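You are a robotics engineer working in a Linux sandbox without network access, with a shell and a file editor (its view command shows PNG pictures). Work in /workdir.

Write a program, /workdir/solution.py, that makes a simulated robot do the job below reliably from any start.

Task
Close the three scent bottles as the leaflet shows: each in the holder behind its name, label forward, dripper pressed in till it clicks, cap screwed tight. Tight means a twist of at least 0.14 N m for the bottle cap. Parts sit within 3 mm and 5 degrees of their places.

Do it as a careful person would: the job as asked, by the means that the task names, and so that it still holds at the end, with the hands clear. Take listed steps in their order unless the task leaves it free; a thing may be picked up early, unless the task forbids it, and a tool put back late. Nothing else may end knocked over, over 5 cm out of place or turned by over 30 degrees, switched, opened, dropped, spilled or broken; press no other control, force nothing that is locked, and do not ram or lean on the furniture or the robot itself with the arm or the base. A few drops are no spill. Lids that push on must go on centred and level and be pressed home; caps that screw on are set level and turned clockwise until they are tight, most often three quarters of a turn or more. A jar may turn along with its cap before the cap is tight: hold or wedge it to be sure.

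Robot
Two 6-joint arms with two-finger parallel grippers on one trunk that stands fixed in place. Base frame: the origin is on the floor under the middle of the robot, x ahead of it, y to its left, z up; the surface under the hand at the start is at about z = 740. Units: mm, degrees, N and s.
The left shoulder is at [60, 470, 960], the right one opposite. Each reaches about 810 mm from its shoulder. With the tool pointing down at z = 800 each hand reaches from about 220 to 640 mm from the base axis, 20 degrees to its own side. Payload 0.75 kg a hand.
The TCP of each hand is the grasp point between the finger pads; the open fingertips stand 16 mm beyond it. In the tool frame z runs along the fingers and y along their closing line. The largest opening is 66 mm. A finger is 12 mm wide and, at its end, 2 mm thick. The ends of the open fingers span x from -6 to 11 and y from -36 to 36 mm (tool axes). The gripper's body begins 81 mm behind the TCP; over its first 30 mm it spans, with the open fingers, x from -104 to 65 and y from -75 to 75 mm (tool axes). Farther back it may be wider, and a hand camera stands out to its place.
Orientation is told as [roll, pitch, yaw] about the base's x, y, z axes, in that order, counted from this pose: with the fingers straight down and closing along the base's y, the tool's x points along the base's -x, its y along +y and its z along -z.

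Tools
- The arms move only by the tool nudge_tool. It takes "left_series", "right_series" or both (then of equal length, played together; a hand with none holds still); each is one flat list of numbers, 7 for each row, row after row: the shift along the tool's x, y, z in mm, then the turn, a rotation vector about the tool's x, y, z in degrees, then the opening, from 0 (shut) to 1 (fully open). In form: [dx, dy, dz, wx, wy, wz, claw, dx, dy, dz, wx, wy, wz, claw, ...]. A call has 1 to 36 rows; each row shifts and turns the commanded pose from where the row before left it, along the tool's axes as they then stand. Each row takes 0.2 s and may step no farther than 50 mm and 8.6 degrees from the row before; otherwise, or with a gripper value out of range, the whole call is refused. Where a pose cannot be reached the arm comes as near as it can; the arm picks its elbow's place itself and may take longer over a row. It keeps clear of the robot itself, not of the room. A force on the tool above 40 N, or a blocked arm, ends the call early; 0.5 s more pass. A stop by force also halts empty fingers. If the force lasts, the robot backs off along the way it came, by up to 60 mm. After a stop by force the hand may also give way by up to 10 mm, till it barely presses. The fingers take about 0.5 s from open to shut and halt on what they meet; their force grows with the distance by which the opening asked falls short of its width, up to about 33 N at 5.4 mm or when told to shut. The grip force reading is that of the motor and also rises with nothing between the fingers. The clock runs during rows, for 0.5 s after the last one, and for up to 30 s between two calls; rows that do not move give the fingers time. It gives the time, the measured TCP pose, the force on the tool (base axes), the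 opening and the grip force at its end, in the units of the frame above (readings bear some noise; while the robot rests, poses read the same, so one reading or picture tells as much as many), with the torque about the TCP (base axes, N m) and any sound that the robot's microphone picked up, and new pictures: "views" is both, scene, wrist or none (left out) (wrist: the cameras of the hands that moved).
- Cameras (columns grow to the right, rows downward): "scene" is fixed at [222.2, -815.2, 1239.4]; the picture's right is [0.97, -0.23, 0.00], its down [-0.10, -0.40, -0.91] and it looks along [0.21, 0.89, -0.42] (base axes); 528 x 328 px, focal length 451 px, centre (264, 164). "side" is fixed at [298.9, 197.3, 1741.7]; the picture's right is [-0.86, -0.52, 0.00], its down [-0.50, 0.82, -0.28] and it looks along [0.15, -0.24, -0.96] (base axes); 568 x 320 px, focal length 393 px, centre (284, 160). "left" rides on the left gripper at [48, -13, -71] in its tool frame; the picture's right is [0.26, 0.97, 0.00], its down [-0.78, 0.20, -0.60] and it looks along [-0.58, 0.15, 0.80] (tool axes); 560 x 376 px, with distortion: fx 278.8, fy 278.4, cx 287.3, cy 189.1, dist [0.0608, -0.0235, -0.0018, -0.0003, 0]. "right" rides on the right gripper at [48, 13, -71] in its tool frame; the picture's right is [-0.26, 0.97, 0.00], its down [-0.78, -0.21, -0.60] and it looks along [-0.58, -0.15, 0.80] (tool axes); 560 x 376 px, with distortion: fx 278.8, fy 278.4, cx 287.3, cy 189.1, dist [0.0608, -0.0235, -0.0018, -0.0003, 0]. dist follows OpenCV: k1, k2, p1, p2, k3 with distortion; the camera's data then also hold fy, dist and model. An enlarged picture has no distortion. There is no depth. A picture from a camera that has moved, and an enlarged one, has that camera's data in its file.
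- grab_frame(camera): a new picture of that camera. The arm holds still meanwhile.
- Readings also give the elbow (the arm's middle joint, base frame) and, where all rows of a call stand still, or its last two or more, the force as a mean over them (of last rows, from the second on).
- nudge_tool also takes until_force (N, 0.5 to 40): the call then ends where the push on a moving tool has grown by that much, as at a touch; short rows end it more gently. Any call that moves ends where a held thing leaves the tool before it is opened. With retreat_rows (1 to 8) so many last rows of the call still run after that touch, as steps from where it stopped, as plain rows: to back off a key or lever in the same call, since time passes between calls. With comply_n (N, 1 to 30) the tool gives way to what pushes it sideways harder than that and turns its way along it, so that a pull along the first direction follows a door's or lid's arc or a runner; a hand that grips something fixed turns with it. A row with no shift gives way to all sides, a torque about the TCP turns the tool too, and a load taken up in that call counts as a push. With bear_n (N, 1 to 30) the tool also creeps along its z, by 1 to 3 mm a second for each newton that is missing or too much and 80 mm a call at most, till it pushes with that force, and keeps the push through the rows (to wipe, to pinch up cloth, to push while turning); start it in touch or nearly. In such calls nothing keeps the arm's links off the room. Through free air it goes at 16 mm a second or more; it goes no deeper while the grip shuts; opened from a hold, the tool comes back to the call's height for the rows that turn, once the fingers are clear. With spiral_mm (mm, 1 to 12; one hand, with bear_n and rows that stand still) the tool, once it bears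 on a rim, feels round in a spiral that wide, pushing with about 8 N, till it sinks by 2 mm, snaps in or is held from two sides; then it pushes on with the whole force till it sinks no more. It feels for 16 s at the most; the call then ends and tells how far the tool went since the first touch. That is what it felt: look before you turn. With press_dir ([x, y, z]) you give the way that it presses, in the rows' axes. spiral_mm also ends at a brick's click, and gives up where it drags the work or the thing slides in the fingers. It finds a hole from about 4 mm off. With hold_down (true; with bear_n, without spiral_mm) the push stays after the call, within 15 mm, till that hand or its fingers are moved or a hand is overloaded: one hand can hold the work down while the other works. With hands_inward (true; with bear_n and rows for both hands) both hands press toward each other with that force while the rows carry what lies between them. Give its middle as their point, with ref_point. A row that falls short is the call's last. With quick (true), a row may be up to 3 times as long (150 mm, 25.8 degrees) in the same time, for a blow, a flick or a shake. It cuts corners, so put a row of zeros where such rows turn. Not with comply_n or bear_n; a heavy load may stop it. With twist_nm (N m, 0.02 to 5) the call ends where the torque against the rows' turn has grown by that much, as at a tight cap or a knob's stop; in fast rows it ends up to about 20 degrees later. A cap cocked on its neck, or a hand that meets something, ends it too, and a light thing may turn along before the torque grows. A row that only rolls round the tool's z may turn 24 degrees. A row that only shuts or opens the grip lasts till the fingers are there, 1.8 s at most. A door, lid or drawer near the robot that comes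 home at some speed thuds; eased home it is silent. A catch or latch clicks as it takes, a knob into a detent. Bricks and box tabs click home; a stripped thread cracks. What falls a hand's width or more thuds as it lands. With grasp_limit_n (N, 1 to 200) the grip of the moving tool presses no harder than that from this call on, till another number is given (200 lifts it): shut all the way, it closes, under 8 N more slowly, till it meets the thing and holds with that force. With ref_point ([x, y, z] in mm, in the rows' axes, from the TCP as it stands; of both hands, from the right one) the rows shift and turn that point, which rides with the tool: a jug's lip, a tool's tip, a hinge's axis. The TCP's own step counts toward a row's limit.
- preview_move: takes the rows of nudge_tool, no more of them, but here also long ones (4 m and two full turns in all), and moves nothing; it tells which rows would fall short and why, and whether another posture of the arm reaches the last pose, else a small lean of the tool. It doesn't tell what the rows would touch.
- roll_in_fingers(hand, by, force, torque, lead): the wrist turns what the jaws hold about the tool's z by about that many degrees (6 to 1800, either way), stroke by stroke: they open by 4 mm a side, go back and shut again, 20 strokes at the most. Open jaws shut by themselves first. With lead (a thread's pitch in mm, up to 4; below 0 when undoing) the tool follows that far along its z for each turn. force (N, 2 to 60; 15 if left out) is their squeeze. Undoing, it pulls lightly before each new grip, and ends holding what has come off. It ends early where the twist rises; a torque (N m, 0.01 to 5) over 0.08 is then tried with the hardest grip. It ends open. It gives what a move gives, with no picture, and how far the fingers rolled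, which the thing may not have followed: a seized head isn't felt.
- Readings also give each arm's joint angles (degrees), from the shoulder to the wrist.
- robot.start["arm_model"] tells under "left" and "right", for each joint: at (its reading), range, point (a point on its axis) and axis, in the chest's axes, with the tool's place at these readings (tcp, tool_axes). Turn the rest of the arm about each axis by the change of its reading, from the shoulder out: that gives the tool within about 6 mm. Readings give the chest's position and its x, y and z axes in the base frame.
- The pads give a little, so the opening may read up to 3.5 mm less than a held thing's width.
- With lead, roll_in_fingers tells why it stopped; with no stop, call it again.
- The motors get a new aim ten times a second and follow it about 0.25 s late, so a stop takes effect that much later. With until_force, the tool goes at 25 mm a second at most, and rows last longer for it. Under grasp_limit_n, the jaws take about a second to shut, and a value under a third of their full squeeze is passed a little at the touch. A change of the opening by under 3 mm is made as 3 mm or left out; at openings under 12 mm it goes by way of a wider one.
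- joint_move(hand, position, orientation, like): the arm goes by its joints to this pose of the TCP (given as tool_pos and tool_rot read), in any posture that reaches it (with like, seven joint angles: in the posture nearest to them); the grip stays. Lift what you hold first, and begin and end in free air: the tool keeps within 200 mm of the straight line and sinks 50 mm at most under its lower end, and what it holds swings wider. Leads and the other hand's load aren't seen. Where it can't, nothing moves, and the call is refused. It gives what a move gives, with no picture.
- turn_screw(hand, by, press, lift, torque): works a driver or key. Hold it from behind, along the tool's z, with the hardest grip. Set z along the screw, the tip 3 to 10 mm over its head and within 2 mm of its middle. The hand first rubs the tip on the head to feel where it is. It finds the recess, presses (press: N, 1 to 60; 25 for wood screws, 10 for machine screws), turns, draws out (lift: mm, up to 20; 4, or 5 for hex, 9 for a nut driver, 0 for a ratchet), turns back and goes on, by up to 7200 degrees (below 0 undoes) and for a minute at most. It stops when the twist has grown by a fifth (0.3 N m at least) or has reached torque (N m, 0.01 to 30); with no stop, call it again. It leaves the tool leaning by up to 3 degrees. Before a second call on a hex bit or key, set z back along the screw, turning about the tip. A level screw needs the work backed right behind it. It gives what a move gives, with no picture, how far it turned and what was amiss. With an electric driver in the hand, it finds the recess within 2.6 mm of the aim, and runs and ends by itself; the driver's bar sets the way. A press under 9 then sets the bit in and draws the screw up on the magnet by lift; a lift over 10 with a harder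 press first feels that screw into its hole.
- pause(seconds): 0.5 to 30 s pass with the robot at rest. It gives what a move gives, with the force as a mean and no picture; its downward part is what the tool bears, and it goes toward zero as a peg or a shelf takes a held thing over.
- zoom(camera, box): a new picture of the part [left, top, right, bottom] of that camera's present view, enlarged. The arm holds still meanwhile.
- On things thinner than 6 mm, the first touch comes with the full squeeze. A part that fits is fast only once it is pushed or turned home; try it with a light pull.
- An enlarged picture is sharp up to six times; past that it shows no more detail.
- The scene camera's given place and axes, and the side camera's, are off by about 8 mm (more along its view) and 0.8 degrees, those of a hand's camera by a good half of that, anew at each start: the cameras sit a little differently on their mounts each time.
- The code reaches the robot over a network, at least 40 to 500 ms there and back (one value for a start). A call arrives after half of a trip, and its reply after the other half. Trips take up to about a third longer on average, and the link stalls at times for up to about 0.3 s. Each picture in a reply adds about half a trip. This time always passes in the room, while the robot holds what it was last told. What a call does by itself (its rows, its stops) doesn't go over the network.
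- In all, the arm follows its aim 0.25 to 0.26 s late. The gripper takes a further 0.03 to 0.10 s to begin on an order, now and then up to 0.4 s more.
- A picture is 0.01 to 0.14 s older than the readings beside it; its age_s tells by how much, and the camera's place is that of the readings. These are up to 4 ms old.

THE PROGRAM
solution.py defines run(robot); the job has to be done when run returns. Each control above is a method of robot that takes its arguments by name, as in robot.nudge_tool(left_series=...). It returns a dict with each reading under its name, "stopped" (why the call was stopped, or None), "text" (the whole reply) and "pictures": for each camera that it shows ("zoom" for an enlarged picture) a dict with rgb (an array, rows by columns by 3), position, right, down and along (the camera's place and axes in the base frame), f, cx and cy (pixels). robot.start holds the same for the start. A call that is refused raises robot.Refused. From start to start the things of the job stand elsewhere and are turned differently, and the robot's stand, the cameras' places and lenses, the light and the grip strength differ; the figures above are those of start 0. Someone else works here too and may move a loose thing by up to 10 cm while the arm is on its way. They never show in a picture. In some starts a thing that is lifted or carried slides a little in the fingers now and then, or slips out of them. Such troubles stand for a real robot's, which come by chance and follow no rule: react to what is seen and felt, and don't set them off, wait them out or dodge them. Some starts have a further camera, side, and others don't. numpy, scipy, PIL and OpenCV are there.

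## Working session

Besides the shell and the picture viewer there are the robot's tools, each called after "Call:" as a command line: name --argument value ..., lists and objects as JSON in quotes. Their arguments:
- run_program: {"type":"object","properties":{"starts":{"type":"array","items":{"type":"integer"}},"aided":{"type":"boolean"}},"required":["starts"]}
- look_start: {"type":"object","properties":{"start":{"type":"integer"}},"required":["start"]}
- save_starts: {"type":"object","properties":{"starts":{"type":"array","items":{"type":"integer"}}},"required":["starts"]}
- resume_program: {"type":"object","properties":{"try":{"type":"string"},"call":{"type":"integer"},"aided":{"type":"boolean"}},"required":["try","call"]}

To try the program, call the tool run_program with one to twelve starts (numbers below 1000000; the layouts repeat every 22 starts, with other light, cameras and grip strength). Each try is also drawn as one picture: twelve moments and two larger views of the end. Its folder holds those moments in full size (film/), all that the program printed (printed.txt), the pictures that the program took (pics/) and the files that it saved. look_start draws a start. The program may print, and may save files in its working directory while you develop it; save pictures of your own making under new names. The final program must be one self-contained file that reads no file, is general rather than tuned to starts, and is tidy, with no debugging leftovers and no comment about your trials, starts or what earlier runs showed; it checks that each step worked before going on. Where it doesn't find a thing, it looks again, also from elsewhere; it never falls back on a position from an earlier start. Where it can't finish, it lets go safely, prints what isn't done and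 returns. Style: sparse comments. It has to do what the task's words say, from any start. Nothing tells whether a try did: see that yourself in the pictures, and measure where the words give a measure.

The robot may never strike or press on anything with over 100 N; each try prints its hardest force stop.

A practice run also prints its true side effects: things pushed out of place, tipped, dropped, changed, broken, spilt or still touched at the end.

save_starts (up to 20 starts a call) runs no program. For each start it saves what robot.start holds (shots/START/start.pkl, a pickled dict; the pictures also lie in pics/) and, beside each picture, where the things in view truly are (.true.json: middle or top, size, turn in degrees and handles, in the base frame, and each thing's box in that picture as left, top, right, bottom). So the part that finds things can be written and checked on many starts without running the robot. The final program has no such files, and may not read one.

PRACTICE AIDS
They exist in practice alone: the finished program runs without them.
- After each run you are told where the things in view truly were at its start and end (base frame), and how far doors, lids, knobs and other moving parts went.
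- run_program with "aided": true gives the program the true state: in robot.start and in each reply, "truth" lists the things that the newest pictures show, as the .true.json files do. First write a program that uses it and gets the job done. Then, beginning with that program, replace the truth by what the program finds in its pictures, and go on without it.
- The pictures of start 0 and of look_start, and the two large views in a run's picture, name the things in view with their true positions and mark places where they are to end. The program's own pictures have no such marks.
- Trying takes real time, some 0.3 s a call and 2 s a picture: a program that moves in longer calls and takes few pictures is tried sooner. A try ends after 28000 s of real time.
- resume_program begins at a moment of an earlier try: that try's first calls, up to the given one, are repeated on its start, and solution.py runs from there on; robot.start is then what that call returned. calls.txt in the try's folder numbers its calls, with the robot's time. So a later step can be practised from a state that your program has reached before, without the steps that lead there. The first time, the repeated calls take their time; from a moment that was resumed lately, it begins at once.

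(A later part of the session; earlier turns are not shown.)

Call:
run_program --starts '[110,111,112,113,114,115]' --aided true

```text
start 110: the program ran to its end; ended at 2805 s after 1558 calls; force stops 0; side effects: none; picture: runs/025_start110/film.png
truly, at the start (base frame, mm): spearmint scent bottle middle [539.0, 193.0, 788.0], turned -77.0 degrees; eucalyptus scent bottle middle [631.0, 71.0, 788.0], turned -12.0 degrees; rosemary scent bottle middle [351.0, 125.0, 788.0], turned -63.0 degrees; dripper middle [405.0, -26.0, 752.0], turned -77.0 degrees; bottle cap middle [388.0, -213.0, 755.0], turned 76.0 degrees; dripper middle [344.0, -68.0, 752.0], turned 115.0 degrees; bottle cap middle [554.0, -212.0, 755.0], turned 72.0 degrees; dripper middle [489.0, -237.0, 752.0], turned 102.0 degrees; bottle cap middle [507.0, -283.0, 755.0], turned 104.0 degrees; notched rail middle [423.0, 355.0, 750.0], turned -90.0 degrees; notched rail middle [475.0, 355.0, 750.0], turned -90.0 degrees; foot cup middle [448.0, -410.0, 752.0], turned -86.0 degrees; square tube middle [618.0, -330.0, 790.0], turned -87.0 degrees
truly, at the end (base frame, mm): spearmint scent bottle middle [699.0, -129.0, 760.0], turned -89.0 degrees; eucalyptus scent bottle middle [538.0, -30.0, 796.0], turned -89.0 degrees; rosemary scent bottle middle [538.0, -101.0, 796.0], turned -90.0 degrees; dripper middle [405.0, -26.0, 752.0], turned -77.0 degrees; bottle cap middle [538.0, -101.0, 845.0], turned 1.0 degrees; dripper middle [538.0, -30.0, 844.0], turned 65.0 degrees; bottle cap middle [538.0, -30.0, 845.0], turned 131.0 degrees; dripper middle [538.0, -101.0, 844.0], turned 156.0 degrees; bottle cap middle [702.0, 142.0, 755.0], turned -97.0 degrees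; foot cup middle [448.0, -410.0, 752.0], turned -86.0 degrees; notched rail middle [423.0, 355.0, 750.0], turned -90.0 degrees; light slat middle [448.0, 478.0, 749.0], turned 0.0 degrees; light slat middle [448.0, 526.0, 749.0], turned 0.0 degrees; notched rail middle [475.0, 355.0, 750.0], turned -90.0 degrees; dark slat middle [448.0, 574.0, 749.0], turned 0.0 degrees; pattern screen middle [543.0, -395.0, 750.0], turned -96.0 degrees
Looking again: the left arm was stopped: the held thing left the tool (practice)
Looking again: no bottle was found within reach
Looking again: no bottle was found within reach
Looking again: no bottle was found within reach
Looking again: no bottle was found within reach
Looking again: no bottle was found within reach
Looking again: no bottle was found within reach
Looking again: no bottle was found within reach
Looking again: the right arm was stopped: the held thing left the tool (practice)
Looking again: a cap is not where it was
Looking again: the right arm was stopped: the held thing left the tool (practice)
Not done: spearmint bottle, spearmint dripper, spearmint cap
end [2804.8, 1558]

start 111: the program ran to its end; ended at 2640 s after 1573 calls; force stops 0; side effects: none; picture: runs/025_start111/film.png
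truly, at the start (base frame, mm): spearmint scent bottle middle [544.0, 81.0, 788.0], turned -74.0 degrees; eucalyptus scent bottle middle [617.0, 36.0, 788.0], turned -96.0 degrees; rosemary scent bottle middle [396.0, -74.0, 788.0], turned -65.0 degrees; dripper middle [422.0, -140.0, 752.0], turned 75.0 degrees; bottle cap middle [382.0, -209.0, 755.0], turned 73.0 degrees; dripper middle [433.0, -219.0, 752.0], turned 75.0 degrees; bottle cap middle [476.0, -274.0, 755.0], turned -91.0 degrees; dripper middle [404.0, -329.0, 752.0], turned 77.0 degrees; bottle cap middle [553.0, -373.0, 755.0], turned 124.0 degrees; notched rail middle [423.0, 255.0, 750.0], turned -90.0 degrees; square tube middle [618.0, -430.0, 790.0], turned -87.0 degrees; notched rail middle [475.0, 255.0, 750.0], turned -90.0 degrees; foot cup middle [448.0, -510.0, 752.0], turned -86.0 degrees; pattern screen middle [543.0, -495.0, 750.0], turned -96.0 degrees; light slat middle [448.0, 378.0, 749.0], turned 0.0 degrees; scent bottle leaflet middle [768.0, -180.0, 873.0], turned -93.0 degrees
truly, at the end (base frame, mm): spearmint scent bottle middle [538.0, -58.0, 796.0], turned -90.0 degrees; eucalyptus scent bottle middle [538.0, -130.0, 796.0], turned -91.0 degrees; rosemary scent bottle middle [538.0, -202.0, 796.0], turned -91.0 degrees; dripper middle [538.0, -58.0, 844.0], turned 147.0 degrees; bottle cap middle [538.0, -130.0, 844.0], turned 37.0 degrees; dripper middle [538.0, -130.0, 844.0], turned 87.0 degrees; bottle cap middle [538.0, -202.0, 844.0], turned -179.0 degrees; dripper middle [538.0, -202.0, 844.0], turned -156.0 degrees; bottle cap middle [538.0, -58.0, 844.0], turned -125.0 degrees; light slat middle [448.0, 426.0, 749.0], turned 0.0 degrees; light slat middle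 [448.0, 378.0, 749.0], turned 0.0 degrees; dark slat middle [448.0, 474.0, 749.0], turned 0.0 degrees; foot cup middle [448.0, -510.0, 752.0], turned -86.0 degrees; notched rail middle [423.0, 255.0, 750.0], turned -90.0 degrees; pattern screen middle [543.0, -495.0, 750.0], turned -96.0 degrees; notched rail middle [475.0, 255.0, 750.0], turned -90.0 degrees
Looking again: the right arm was stopped: the held thing left the tool (practice)
Looking again: practice fault
All three bottles are in the holder and closed.
end [2640.1, 1573]

start 112: the program ran to its end; ended at 3802 s after 1917 calls; force stops 0; side effects: sb dripper0 on the floor; picture: runs/025_start112/film.png
truly, at the start (base frame, mm): spearmint scent bottle middle [511.0, 173.0, 788.0], turned -116.0 degrees; eucalyptus scent bottle middle [610.0, 182.0, 788.0], turned -42.0 degrees; rosemary scent bottle middle [345.0, 64.0, 788.0], turned -99.0 degrees; dripper middle [388.0, -30.0, 752.0], turned 106.0 degrees; bottle cap middle [461.0, -263.0, 755.0], turned 77.0 degrees; dripper middle [441.0, -68.0, 752.0], turned 16.0 degrees; bottle cap middle [537.0, -215.0, 755.0], turned 94.0 degrees; dripper middle [439.0, -208.0, 752.0], turned -171.0 degrees; bottle cap middle [609.0, -241.0, 755.0], turned 75.0 degrees; foot cup middle [448.0, -410.0, 752.0], turned -86.0 degrees; square tube middle [618.0, -330.0, 790.0], turned -87.0 degrees; pattern screen middle [543.0, -395.0, 750.0], turned -96.0 degrees; notched rail middle [423.0, 355.0, 750.0], turned -90.0 degrees; notched rail middle [475.0, 355.0, 750.0], turned -90.0 degrees
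truly, at the end (base frame, mm): spearmint scent bottle middle [538.0, 42.0, 796.0], turned -90.0 degrees; eucalyptus scent bottle middle [538.0, -29.0, 796.0], turned -90.0 degrees; rosemary scent bottle middle [538.0, -102.0, 796.0], turned -91.0 degrees; dripper middle [323.0, 699.0, 11.0], turned -24.0 degrees; bottle cap middle [538.0, -29.0, 844.0], turned 46.0 degrees; dripper middle [538.0, -29.0, 844.0], turned 82.0 degrees; bottle cap middle [538.0, -102.0, 844.0], turned 112.0 degrees; bottle cap middle [609.0, -241.0, 755.0], turned 75.0 degrees; notched rail middle [423.0, 355.0, 750.0], turned -90.0 degrees; foot cup middle [448.0, -410.0, 752.0], turned -86.0 degrees; light slat middle [448.0, 478.0, 749.0], turned 0.0 degrees; notched rail middle [475.0, 355.0, 750.0], turned -90.0 degrees; light slat middle [448.0, 526.0, 749.0], turned 0.0 degrees; dark slat middle [448.0, 574.0, 749.0], turned 0.0 degrees; pattern screen middle [543.0, -395.0, 750.0], turned -96.0 degrees; guide lid middle [448.0, -640.0, 748.0], turned -95.0 degrees
Looking again: the left arm was stopped: the held thing left the tool (practice)
Looking again: the left arm was stopped: the held thing left the tool (practice)
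Looking again: no dripper was found within reach
Looking again: no dripper was found within reach
Looking again: no dripper was found within reach
Looking again: no dripper was found within reach
Looking again: no dripper was found within reach
Looking again: no dripper was found within reach
Looking again: no dripper was found within reach
Looking again: practice fault
Not done: spearmint dripper, spearmint cap
end [3801.5, 1917]

start 113: the program ran to its end; ended at 3406 s after 2041 calls; force stops 0; side effects: none; picture: runs/025_start113/film.png
truly, at the start (base frame, mm): spearmint scent bottle middle [429.0, 79.0, 788.0], turned -62.0 degrees; eucalyptus scent bottle middle [600.0, 175.0, 788.0], turned -12.0 degrees; rosemary scent bottle middle [493.0, 169.0, 788.0], turned -116.0 degrees; dripper middle [383.0, -17.0, 752.0], turned 106.0 degrees; bottle cap middle [571.0, -266.0, 755.0], turned 86.0 degrees; dripper middle [428.0, -104.0, 752.0], turned 116.0 degrees; bottle cap middle [524.0, -256.0, 755.0], turned 87.0 degrees; dripper middle [420.0, -163.0, 752.0], turned 53.0 degrees; bottle cap middle [598.0, -187.0, 755.0], turned 123.0 degrees; notched rail middle [423.0, 355.0, 750.0], turned -90.0 degrees; foot cup middle [448.0, -410.0, 752.0], turned -86.0 degrees; notched rail middle [475.0, 355.0, 750.0], turned -90.0 degrees; square tube middle [618.0, -330.0, 790.0], turned -87.0 degrees; pattern screen middle [543.0, -395.0, 750.0], turned -96.0 degrees
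truly, at the end (base frame, mm): spearmint scent bottle middle [538.0, 42.0, 796.0], turned -90.0 degrees; eucalyptus scent bottle middle [538.0, -30.0, 796.0], turned -91.0 degrees; rosemary scent bottle middle [538.0, -102.0, 796.0], turned -91.0 degrees; dripper middle [538.0, 42.0, 844.0], turned 38.0 degrees; bottle cap middle [538.0, -102.0, 844.0], turned 126.0 degrees; dripper middle [538.0, -102.0, 844.0], turned 60.0 degrees; bottle cap middle [538.0, -30.0, 845.0], turned 168.0 degrees; dripper middle [538.0, -30.0, 844.0], turned 16.0 degrees; bottle cap middle [538.0, 42.0, 845.0], turned 154.0 degrees; foot cup middle [448.0, -410.0, 752.0], turned -86.0 degrees; notched rail middle [423.0, 355.0, 750.0], turned -90.0 degrees; notched rail middle [475.0, 355.0, 750.0], turned -90.0 degrees; pattern screen middle [543.0, -395.0, 750.0], turned -96.0 degrees; guide lid middle [448.0, -640.0, 748.0], turned -95.0 degrees; square tube middle [618.0, -330.0, 790.0], turned -87.0 degrees; drip tray middle [588.0, 480.0, 748.0], turned -90.0 degrees
Looking again: the right arm was stopped: the held thing left the tool (practice)
Looking again: the left arm was stopped: the held thing left the tool (practice)
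Looking again: the right arm was stopped: the held thing left the tool (practice)
All three bottles are in the holder and closed.
end [3405.4, 2041]

start 114: the program ran to its end; ended at 2096 s after 1492 calls; force stops 0; side effects: none; picture: runs/025_start114/film.png
truly, at the start (base frame, mm): spearmint scent bottle middle [528.0, 110.0, 788.0], turned 165.0 degrees; eucalyptus scent bottle middle [621.0, 31.0, 788.0], turned -61.0 degrees; rosemary scent bottle middle [396.0, 48.0, 788.0], turned 132.0 degrees; dripper middle [413.0, -63.0, 752.0], turned 113.0 degrees; bottle cap middle [613.0, -206.0, 755.0], turned 108.0 degrees; dripper middle [447.0, -149.0, 752.0], turned 115.0 degrees; bottle cap middle [540.0, -321.0, 755.0], turned 92.0 degrees; dripper middle [404.0, -152.0, 752.0], turned 73.0 degrees; bottle cap middle [601.0, -306.0, 755.0], turned 80.0 degrees; foot cup middle [448.0, -460.0, 752.0], turned -86.0 degrees; square tube middle [618.0, -380.0, 790.0], turned -87.0 degrees; pattern screen middle [543.0, -445.0, 750.0], turned -96.0 degrees; notched rail middle [423.0, 305.0, 750.0], turned -90.0 degrees
truly, at the end (base frame, mm): spearmint scent bottle middle [538.0, -8.0, 796.0], turned -90.0 degrees; eucalyptus scent bottle middle [538.0, -80.0, 796.0], turned -91.0 degrees; rosemary scent bottle middle [538.0, -152.0, 796.0], turned -92.0 degrees; dripper middle [538.0, -8.0, 844.0], turned 73.0 degrees; bottle cap middle [538.0, -8.0, 845.0], turned 115.0 degrees; dripper middle [538.0, -152.0, 844.0], turned 100.0 degrees; bottle cap middle [538.0, -80.0, 844.0], turned 179.0 degrees; dripper middle [538.0, -80.0, 844.0], turned 141.0 degrees; bottle cap middle [538.0, -152.0, 845.0], turned 175.0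 degrees; foot cup middle [448.0, -460.0, 752.0], turned -86.0 degrees; notched rail middle [423.0, 305.0, 750.0], turned -90.0 degrees; notched rail middle [475.0, 305.0, 750.0], turned -90.0 degrees; pattern screen middle [543.0, -445.0, 750.0], turned -96.0 degrees; square tube middle [618.0, -380.0, 790.0], turned -87.0 degrees; guide lid middle [448.0, -690.0, 748.0], turned -95.0 degrees
Looking again: the left arm was stopped: the held thing left the tool (practice)
Looking again: practice fault
All three bottles are in the holder and closed.
end [2096.2, 1492]

start 115: the program ran to its end; ended at 2761 s after 1688 calls; force stops 0; side effects: none; picture: runs/025_start115/film.png
truly, at the start (base frame, mm): spearmint scent bottle middle [424.0, 8.0, 788.0], turned -71.0 degrees; eucalyptus scent bottle middle [557.0, 208.0, 788.0], turned 138.0 degrees; rosemary scent bottle middle [438.0, 82.0, 788.0], turned -116.0 degrees; dripper middle [405.0, -77.0, 752.0], turned -70.0 degrees; bottle cap middle [468.0, -279.0, 755.0], turned 138.0 degrees; dripper middle [455.0, -137.0, 752.0], turned 109.0 degrees; bottle cap middle [518.0, -223.0, 755.0], turned 95.0 degrees; dripper middle [348.0, -122.0, 752.0], turned -144.0 degrees; bottle cap middle [586.0, -191.0, 755.0], turned 110.0 degrees; foot cup middle [448.0, -410.0, 752.0], turned -86.0 degrees; square tube middle [618.0, -330.0, 790.0], turned -87.0 degrees; pattern screen middle [543.0, -395.0, 750.0], turned -96.0 degrees; notched rail middle [423.0, 355.0, 750.0], turned -90.0 degrees; notched rail middle [475.0, 355.0, 750.0], turned -90.0 degrees; guide lid middle [448.0, -640.0, 748.0], turned -95.0 degrees
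truly, at the end (base frame, mm): spearmint scent bottle middle [538.0, 42.0, 796.0], turned -91.0 degrees; eucalyptus scent bottle middle [481.0, 100.0, 760.0], turned 26.0 degrees; rosemary scent bottle middle [538.0, -102.0, 796.0], turned -90.0 degrees; dripper middle [538.0, 42.0, 844.0], turned -63.0 degrees; bottle cap middle [538.0, 42.0, 844.0], turned -107.0 degrees; dripper middle [538.0, -102.0, 844.0], turned 130.0 degrees; bottle cap middle [415.0, -29.0, 755.0], turned 108.0 degrees; dripper middle [348.0, -122.0, 752.0], turned -144.0 degrees; bottle cap middle [538.0, -102.0, 844.0], turned 74.0 degrees; notched rail middle [423.0, 355.0, 750.0], turned -90.0 degrees; foot cup middle [448.0, -410.0, 752.0], turned -86.0 degrees; light slat middle [448.0, 478.0, 749.0], turned 0.0 degrees; notched rail middle [475.0, 355.0, 750.0], turned -90.0 degrees; light slat middle [448.0, 526.0, 749.0], turned 0.0 degrees; dark slat middle [448.0, 574.0, 749.0], turned 0.0 degrees; pattern screen middle [543.0, -395.0, 750.0], turned -96.0 degrees
Looking again: the right arm was stopped: stopped in row 5 (right hand): the held thing left the tool; the commanded pose is now the measured one
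Looking again: the right arm was stopped: the held thing left the tool (practice)
Looking again: no bottle was found within reach
Looking again: no bottle was found within reach
Looking again: no bottle was found within reach
Looking again: no bottle was found within reach
Looking again: no bottle was found within reach
Looking again: no bottle was found within reach
Looking again: the right arm was stopped: the held thing left the tool (practice)
Not done: eucalyptus bottle, eucalyptus dripper, eucalyptus cap
end [2761.2, 1688]
```

```bash
cd /workdir; for s in 110 112 115; do echo == $s; grep "DROPPED\|righting\|turned over\|TROUBLE\|inspect\|MOVE\|mouth\|TEXT.*stopped" runs/025_start$s/notes.txt | cut -c1-200 | awk '{k=$0; sub(/^\[[^]]*\]/,"",k); k=substr(k,1,24); if(c[k]++<3) print}' | head -32; done
```

```text
== 110
[152s #109] MOVE bottle [539.42 189.1  740.29] yaw 12.67 lean [0. 0.] 0.55 left -12.33 30.0 [538.79  38.31 748.5 ] yaw -0.02 lean [0. 0.] 0
[191s #130] DROPPED bottle 14 17 [543.89  35.9  815.21]
[193s #131] TROUBLE the left arm was stopped: the held thing left the tool (practice)
[306s #189] inspect bottle [ 701.51 -132.4   760.93] 90.0 87.33 0.86 245
[306s #189] righting bottle [ 701.51 -132.4   760.93] 90.0 87.33 cost inf left 0.0 -45.0 -> [ 310.   -278.69  740.  ] 0.0 -45.0 -90
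[306s #189] MOVE bottle [351.04 121.16 737.45] yaw 26.05 lean [0. 0.] 0.69 right 66.05 30.0 [ 538.74 -105.69  748.5 ] yaw -0.02 lean [0. 0.] 2
[380s #241] righting bottle [ 701.51 -132.4   760.93] 90.0 87.33 cost inf left 0.0 -45.0 -> [ 310.   -278.69  740.  ] 0.0 -45.0 -90
[380s #241] MOVE bottle [631.24  66.67 742.16] yaw 78.70 lean [0. 0.] 4.39 left -1.3 50.0 [538.76 -33.69 748.5 ] yaw -0.02 lean [0. 0.] 1
[466s #301] righting bottle [ 701.51 -132.4   760.93] 90.0 87.33 cost inf left 0.0 -45.0 -> [ 310.   -278.69  740.  ] 0.0 -45.0 -90
[466s #301] TROUBLE no bottle was found within reach
[583s #359] inspect bottle [ 701.6  -132.57  760.96] 90.0 87.31 0.86 245
[583s #359] righting bottle [ 701.6  -132.57  760.96] 90.0 87.31 cost inf left 0.0 -45.0 -> [ 310.   -278.69  740.  ] 0.0 -45.0 -90
[583s #359] TROUBLE no bottle was found within reach
[701s #414] inspect bottle [ 701.6  -132.32  760.97] 90.0 87.35 0.87 245
[701s #414] righting bottle [ 701.6  -132.32  760.97] 90.0 87.35 cost inf left 0.0 -45.0 -> [ 310.   -278.69  740.  ] 0.0 -45.0 -90
[701s #414] TROUBLE no bottle was found within reach
[819s #469] inspect bottle [ 701.76 -132.22  761.  ] 90.0 87.32 0.82 247
[819s #469] righting bottle [ 701.76 -132.22  761.  ] 90.0 87.32 cost inf left 0.0 -45.0 -> [ 310.   -278.69  740.  ] 0.0 -45.0 -90
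[940s #524] inspect bottle [ 701.53 -132.48  760.88] 90.0 87.3 0.87 246
[1058s #579] inspect bottle [ 701.66 -132.42  760.96] 90.0 87.33 0.87 247
[1058s #579] righting bottle [ 701.66 -132.42  760.96] 90.0 87.33 cost inf left 0.0 -45.0 -> [ 310.   -278.69  740.  ] 0.0 -45.0 -90
[1171s #634] inspect bottle [ 701.61 -132.33  760.9 ] 90.0 87.31 0.86 246
[1283s #689] inspect bottle [ 701.68 -132.25  760.97] 90.0 87.34 0.85 247
[1283s #689] MOVE dripper [ 489.91 -241.    740.48] yaw 0.00 lean [0. 0.] 0.32 right -35.0 25.0 [ 538.39 -105.31  832.5 ] yaw 55.00 lean [0. 0.] 2
[1357s #744] MOVE dripper [345.   -71.69 738.66] yaw 0.00 lean [0. 0.] 0.55 right 110.0 30.0 [539.34 -34.13 832.5 ] yaw -50.00 lean [0. 0.] 1
[1396s #770] DROPPED dripper 3 21 [355.86 -68.34 870.16]
[1398s #771] TROUBLE the right arm was stopped: the held thing left the tool (practice)
[1509s #830] inspect bottle [ 701.66 -132.37  760.9 ] 90.0 87.33 0.86 246
[1533s #839] inspect dripper [337.24 -58.59 748.36] 73.0 132.29 0.94 174
[1533s #839] righting dripper [337.24 -58.59 748.36] 73.0 132.29 cost 3.97 right 180.0 35.0 -> [310.   -33.69 740.  ] 315.0 -40.0 0
[1598s #866] turned over -1.42 18.9
[1719s #924] inspect bottle [ 701.68 -132.54  761.12] 90.0 87.32 0.88 245
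== 112
[176s #109] MOVE bottle [345.83  64.4  738.52] yaw -9.13 lean [0. 0.] 0.0 right 40.87 25.0 [ 540.23 -100.8   748.5 ] yaw 0.14 lean [0. 0.] 2
[262s #162] MOVE bottle [512.   173.8  740.08] yaw -25.79 lean [0. 0.] 0.18 left -70.79 30.0 [539.88  43.2  748.5 ] yaw 0.14 lean [0. 0.] 0
[311s #186] DROPPED bottle 7 16 [533.87  98.27 811.86]
[313s #187] TROUBLE the left arm was stopped: the held thing left the tool (practice)
[446s #247] inspect bottle [529.56 147.7  759.34] 90.0 -48.21 0.84 429
[446s #247] righting bottle [529.56 147.7  759.34] 90.0 -48.21 cost 17.25 left 0.0 20.0 -> [380.  111.2 740. ] 210.0 20.0 90
[517s #280] turned over 1.69 38.2
[654s #338] inspect bottle [380.89 110.7  756.82] 90.0 -150.31 0.8 446
[654s #338] righting bottle [380.89 110.7  756.82] 90.0 -150.31 cost 3.75 right 180.0 45.0 -> [415.   76.2 740. ] 200.0 -45.0 0
[736s #374] turned over -1.88 38.2
[865s #431] inspect bottle [415.04  76.65 784.3 ] 0.0 20.8 0.89 415
[884s #440] inspect bottle [612.77 183.13 787.24] 0.0 -41.93 0.83 403
[884s #440] MOVE bottle [415.04  76.65 736.3 ] yaw 110.80 lean [0. 0.] 0.63 left 40.8 30.0 [539.88  43.2  748.5 ] yaw 0.14 lean [0. 0.] 0
[973s #496] MOVE bottle [612.77 183.13 739.24] yaw 48.07 lean [0. 0.] 2.6 left 8.07 40.0 [540.06 -28.8  748.5 ] yaw 0.14 lean [0. 0.] 1
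[1070s #560] MOVE dripper [ 442.01 -207.75  739.38] yaw 0.00 lean [0. 0.] 0.05 right -30.0 25.0 [ 540.25 -100.41  832.5 ] yaw 55.00 lean [0. 0.] 2
[1148s #606] MOVE dripper [389.76 -29.46 738.84] yaw 0.00 lean [0. 0.] 0.2 left -105.0 30.0 [539.62  44.15 832.5 ] yaw 65.00 lean [0. 0.] 0
[1198s #630] DROPPED dripper 16 21 [533.74  36.81 886.9 ]
[1200s #631] TROUBLE the left arm was stopped: the held thing left the tool (practice)
[1322s #691] inspect dripper [637.32 400.23 747.87] 73.0 -7.26 0.24 192
[1344s #701] inspect dripper [ 538.34 -464.95  750.07] 142.0 -52.29 0.33 152
[1365s #711] inspect dripper [537.41  92.86 748.96] 142.0 -43.28 0.39 143
[1387s #721] inspect dripper [ 607.95 -347.85  749.13] 73.0 4.23 0.22 183
[1408s #731] inspect dripper [685.49 140.82 749.59] 73.0 -83.58 0.27 159
[1408s #731] MOVE dripper [443.84 -66.93 739.42] yaw 0.00 lean [0. 0.] 0.56 right 0.0 35.0 [539.05 -28.78 832.5 ] yaw 65.00 lean [0. 0.] 1
[1492s #782] TROUBLE no dripper was found within reach
[1610s #839] inspect dripper [639.72 406.52 749.23] 142.0 -83.86 0.23 165
[1630s #848] inspect dripper [690.44 145.42 749.39] 73.0 -0.39 0.31 123
[1650s #857] inspect dripper [538.38  91.64 747.03] 142.0 -23.6 0.38 144
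[1650s #857] TROUBLE no dripper was found within reach
[1772s #912] inspect dripper [637.71 399.82 749.28] 73.0 -7.02 0.22 178
[1795s #922] inspect dripper [ 537.7  -464.81  750.85] 142.0 -37.13 0.34 140
[1817s #932] inspect dripper [538.4   91.22 746.31] 142.0 -12.32 0.39 142
== 115
[129s #107] MOVE bottle [423.96   6.91 739.79] yaw 20.01 lean [0. 0.] 0.31 left -4.99 30.0 [539.11  41.46 748.5 ] yaw 0.12 lean [0. 0.] 0
[198s #155] MOVE bottle [438.86  81.27 740.13] yaw -22.17 lean [0. 0.] 0.66 right 57.83 35.0 [ 539.42 -102.54  748.5 ] yaw 0.12 lean [0. 0.] 2
[262s #210] MOVE bottle [557.98 208.53 741.39] yaw -131.46 lean [0. 0.] 4.38 left -86.46 25.0 [415.    39.46 740.  ] yaw -30.00 lean [0. 0.] None
[312s #246] MOVE bottle [414.57  39.75 737.91] yaw -31.35 lean [0. 0.] 0.65 right 33.65 30.0 [539.26 -30.54 748.5 ] yaw 0.12 lean [0. 0.] 1
[355s #282] TEXT nudge_tool ['stopped in row 5 (right hand): the held thing left the tool; the commanded pose is now the measured one']
[355s #282] TROUBLE the right arm was stopped: stopped in row 5 (right hand): the held thing left the tool; the commanded pose is now the measured one
[465s #343] inspect bottle [418.64 126.16 757.  ] 90.0 101.07 0.83 428
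[465s #343] righting bottle [418.64 126.16 757.  ] 90.0 101.07 cost 5.6 left 0.0 -35.0 -> [415.    74.46 740.  ] 35.0 55.0 0
[529s #378] turned over 0.0 38.0
[627s #436] inspect bottle [417.48  73.98 784.28] 0.0 34.28 0.81 386
[627s #436] MOVE bottle [417.48  73.98 736.28] yaw -55.72 lean [0. 0.] 1.52 right 19.28 40.0 [539.26 -30.54 748.5 ] yaw 0.12 lean [0. 0.] 1
[666s #460] DROPPED bottle 5 19 [439.02  47.38 795.46]
[667s #461] TROUBLE the right arm was stopped: the held thing left the tool (practice)
[772s #519] inspect bottle [482.32  98.68 757.8 ] 90.0 26.15 0.77 398
[772s #519] righting bottle [482.32  98.68 757.8 ] 90.0 26.15 cost inf left 0.0 -45.0 -> [ 310.   -275.54  740.  ] 0.0 -45.0 -90
[772s #519] TROUBLE no bottle was found within reach
[890s #574] inspect bottle [482.43  98.76 757.66] 90.0 26.26 0.78 397
[890s #574] righting bottle [482.43  98.76 757.66] 90.0 26.26 cost inf left 0.0 -45.0 -> [ 310.   -275.54  740.  ] 0.0 -45.0 -90
[890s #574] TROUBLE no bottle was found within reach
[1006s #629] inspect bottle [482.2   98.73 757.61] 90.0 26.23 0.76 399
[1006s #629] righting bottle [482.2   98.73 757.61] 90.0 26.23 cost inf left 0.0 -45.0 -> [ 310.   -275.54  740.  ] 0.0 -45.0 -90
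[1006s #629] TROUBLE no bottle was found within reach
[1116s #684] inspect bottle [482.39  98.79 757.89] 90.0 26.21 0.78 400
[1116s #684] righting bottle [482.39  98.79 757.89] 90.0 26.21 cost inf left 0.0 -45.0 -> [ 310.   -275.54  740.  ] 0.0 -45.0 -90
[1224s #739] inspect bottle [482.25  98.79 757.85] 90.0 26.24 0.77 402
[1224s #739] righting bottle [482.25  98.79 757.85] 90.0 26.24 cost inf left 0.0 -45.0 -> [ 310.   -275.54  740.  ] 0.0 -45.0 -90
[1332s #794] inspect bottle [482.2   98.77 757.78] 90.0 26.25 0.77 402
[1332s #794] righting bottle [482.2   98.77 757.78] 90.0 26.25 cost inf left 0.0 -45.0 -> [ 310.   -275.54  740.  ] 0.0 -45.0 -90
[1442s #849] inspect bottle [482.51  98.84 757.74] 90.0 26.23 0.76 405
[1442s #849] MOVE dripper [ 456.82 -138.21  740.32] yaw 0.00 lean [0. 0.] 0.12 right 5.0 25.0 [ 539.04 -103.05  832.5 ] yaw 20.00 lean [0. 0.] 2
[1497s #892] MOVE dripper [407.   -78.1  739.43] yaw 0.00 lean [0. 0.] 0.42 left -45.0 30.0 [539.14  41.42 832.5 ] yaw 5.00 lean [0. 0.] 0
[1573s #957] MOVE cap [ 588.13 -191.49  741.25] yaw 0.00 lean [0. 0.] 0.3 right 60.0 25.0 [ 538.24 -102.61  837.3 ] yaw -35.00 lean [0. 0.] 2
```

```bash
cd /workdir && for s in 111 113 114; do echo == $s; grep "DROPPED\|righting\|turned over\|TROUBLE\|inspect\|mouth\|TEXT.*stopped" runs/025_start$s/notes.txt | cut -c1-190 | head -34; done
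```

```text
== 111
[612s #394] DROPPED dripper 20 27 [ 532.87 -213.78  874.39]
[614s #395] TROUBLE the right arm was stopped: the held thing left the tool (practice)
[735s #455] inspect dripper [ 518.01 -335.35  752.5 ] 142.0 113.74 0.98 176
[735s #455] righting dripper [ 518.01 -335.35  752.5 ] 142.0 113.74 cost 18.33 right 180.0 30.0 -> [ 345.   -342.66  740.  ] 110.0 -40.0 -73
[831s #500] turned over -1.5 19.2
[951s #558] inspect dripper [ 347.28 -339.93  748.91] 73.0 -69.94 0.99 175
[951s #558] righting dripper [ 347.28 -339.93  748.91] 73.0 -69.94 cost 3.66 right 0.0 -40.0 -> [ 485.   -342.66  740.  ] 75.0 30.0 0
[1033s #590] turned over 0.09 19.0
[1144s #648] inspect dripper [ 486.19 -342.41  752.87] 0.0 0.0 0.97 161
[1344s #779] TROUBLE practice fault
[1486s #856] mouth [np.float32(0.9860736), 0.52]
[1486s #856] inspect cap [ 487.98 -304.12  753.05] 0.0 0.0 1.0 244
== 113
[380s #280] DROPPED bottle 4 25 [362.91  32.78 793.17]
[382s #281] TROUBLE the right arm was stopped: the held thing left the tool (practice)
[494s #340] inspect bottle [279.54  57.27 754.99] 90.0 136.24 0.81 467
[494s #340] righting bottle [279.54  57.27 754.99] 90.0 136.24 cost 16.01 right 0.0 25.0 -> [345.    75.81 740.  ] 40.0 25.0 90
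[563s #374] turned over -4.11 37.9
[675s #431] inspect bottle [347.75  78.32 755.34] 90.0 39.68 0.82 445
[675s #431] righting bottle [347.75  78.32 755.34] 90.0 39.68 cost 4.09 left 180.0 45.0 -> [345.    75.81 740.  ] 25.0 -45.0 0
[748s #467] turned over -2.5 37.9
[853s #525] inspect bottle [346.04  74.02 783.3 ] 0.0 25.15 0.91 453
[1024s #639] DROPPED dripper 3 18 [405.53 -10.64 865.16]
[1026s #640] TROUBLE the left arm was stopped: the held thing left the tool (practice)
[1132s #699] inspect dripper [406.18 -12.85 748.92] 73.0 8.03 0.87 185
[1132s #699] righting dripper [406.18 -12.85 748.92] 73.0 8.03 cost 14.24 right 0.0 25.0 -> [345.    40.81 740.  ] 40.0 25.0 73
[1193s #728] turned over -3.13 19.2
[1296s #785] inspect dripper [345.48  45.66 747.29] 73.0 44.3 0.93 184
[1296s #785] righting dripper [345.48  45.66 747.29] 73.0 44.3 cost 3.07 left 0.0 -40.0 -> [380.    40.81 740.  ] 355.0 35.0 0
[1359s #815] turned over -1.55 19.2
[1463s #873] inspect dripper [383.25  38.34 750.14] 0.0 0.0 0.97 162
[1946s #1203] DROPPED cap 15 16 [ 599.79 -189.64  870.49]
[1948s #1204] TROUBLE the right arm was stopped: the held thing left the tool (practice)
[2050s #1264] mouth [0.52, np.float32(0.18328342)]
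[2050s #1264] inspect cap [ 460.48 -112.82  753.41] 180.0 0.0 0.94 241
[2050s #1264] righting cap [ 460.48 -112.82  753.41] 180.0 0.0 cost 21.65 right 175.0 -40.0 -> [380.   -99.19 740.  ] 125.0 50.0 90
[2115s #1294] turned over -2.73 28.6
[2226s #1352] mouth [np.float32(0.9805415), np.float32(0.19256707)]
[2226s #1352] inspect cap [380.44 -99.06 752.63] 90.0 -53.7 0.99 249
[2226s #1352] righting cap [380.44 -99.06 752.63] 90.0 -53.7 cost 4.35 right 0.0 -40.0 -> [415.   -29.19 740.  ] 340.0 50.0 0
[2293s #1382] turned over -2.75 28.3
[2400s #1440] mouth [0.52, np.float32(0.14011703)]
[2400s #1440] inspect cap [416.24 -26.58 752.51] 180.0 0.0 0.96 250
[2400s #1440] righting cap [416.24 -26.58 752.51] 180.0 0.0 cost 20.5 left 0.0 50.0 -> [415.   215.81 740.  ] 40.0 -40.0 -90
[2467s #1468] turned over -1.29 28.8
[2580s #1526] mouth [0.52, np.float32(0.963529)]
[2580s #1526] inspect cap [415.26 216.91 752.61] 90.0 -140.39 0.96 264
== 114
[167s #127] DROPPED bottle 29 37 [349.04  -5.36 758.05]
[169s #128] TROUBLE the left arm was stopped: the held thing left the tool (practice)
[273s #188] inspect bottle [333.61 -84.88 756.56] 90.0 -105.5 0.83 463
[273s #188] righting bottle [333.61 -84.88 756.56] 90.0 -105.5 cost 7.7 right 0.0 -25.0 -> [310.    60.75 740.  ] 130.0 65.0 0
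[342s #222] turned over -2.54 37.8
[433s #279] inspect bottle [309.4   61.78 783.32] 0.0 40.46 0.86 410
[715s #500] TROUBLE practice fault
[727s #508] DROPPED dripper 11 46 [ 535.58 -201.9   860.38]
[842s #573] inspect dripper [ 514.96 -400.52  751.1 ] 73.0 92.01 0.96 177
[842s #573] righting dripper [ 514.96 -400.52  751.1 ] 73.0 92.01 cost 5.01 right 0.0 -35.0 -> [ 485.   -324.25  740.  ] 320.0 35.0 0
[908s #604] turned over -0.02 18.9
[1005s #662] inspect dripper [ 486.29 -321.34  752.48] 0.0 0.0 0.98 160
```

```bash
cd /workdir && wc -l src/* && cat dev/build.py
```

```text
  101 src/a_base.py
  158 src/b_shapes.py
  217 src/c_view.py
  347 src/d_arm.py
  122 src/e_calib.py
  212 src/e_find.py
  174 src/f_cell.py
  229 src/g_plan.py
  378 src/h_work.py
 1938 total
import sys,glob
src=''.join(open(f).read() for f in sorted(glob.glob('/workdir/src/*.py')))
open('/workdir/dev/core.py','w').write(src)
if len(sys.argv)>1:
    extra=''.join(open('/workdir/dev/'+f).read() for f in sys.argv[1:] if f!='final')
    open('/workdir/solution.py','w').write(src+extra)
```

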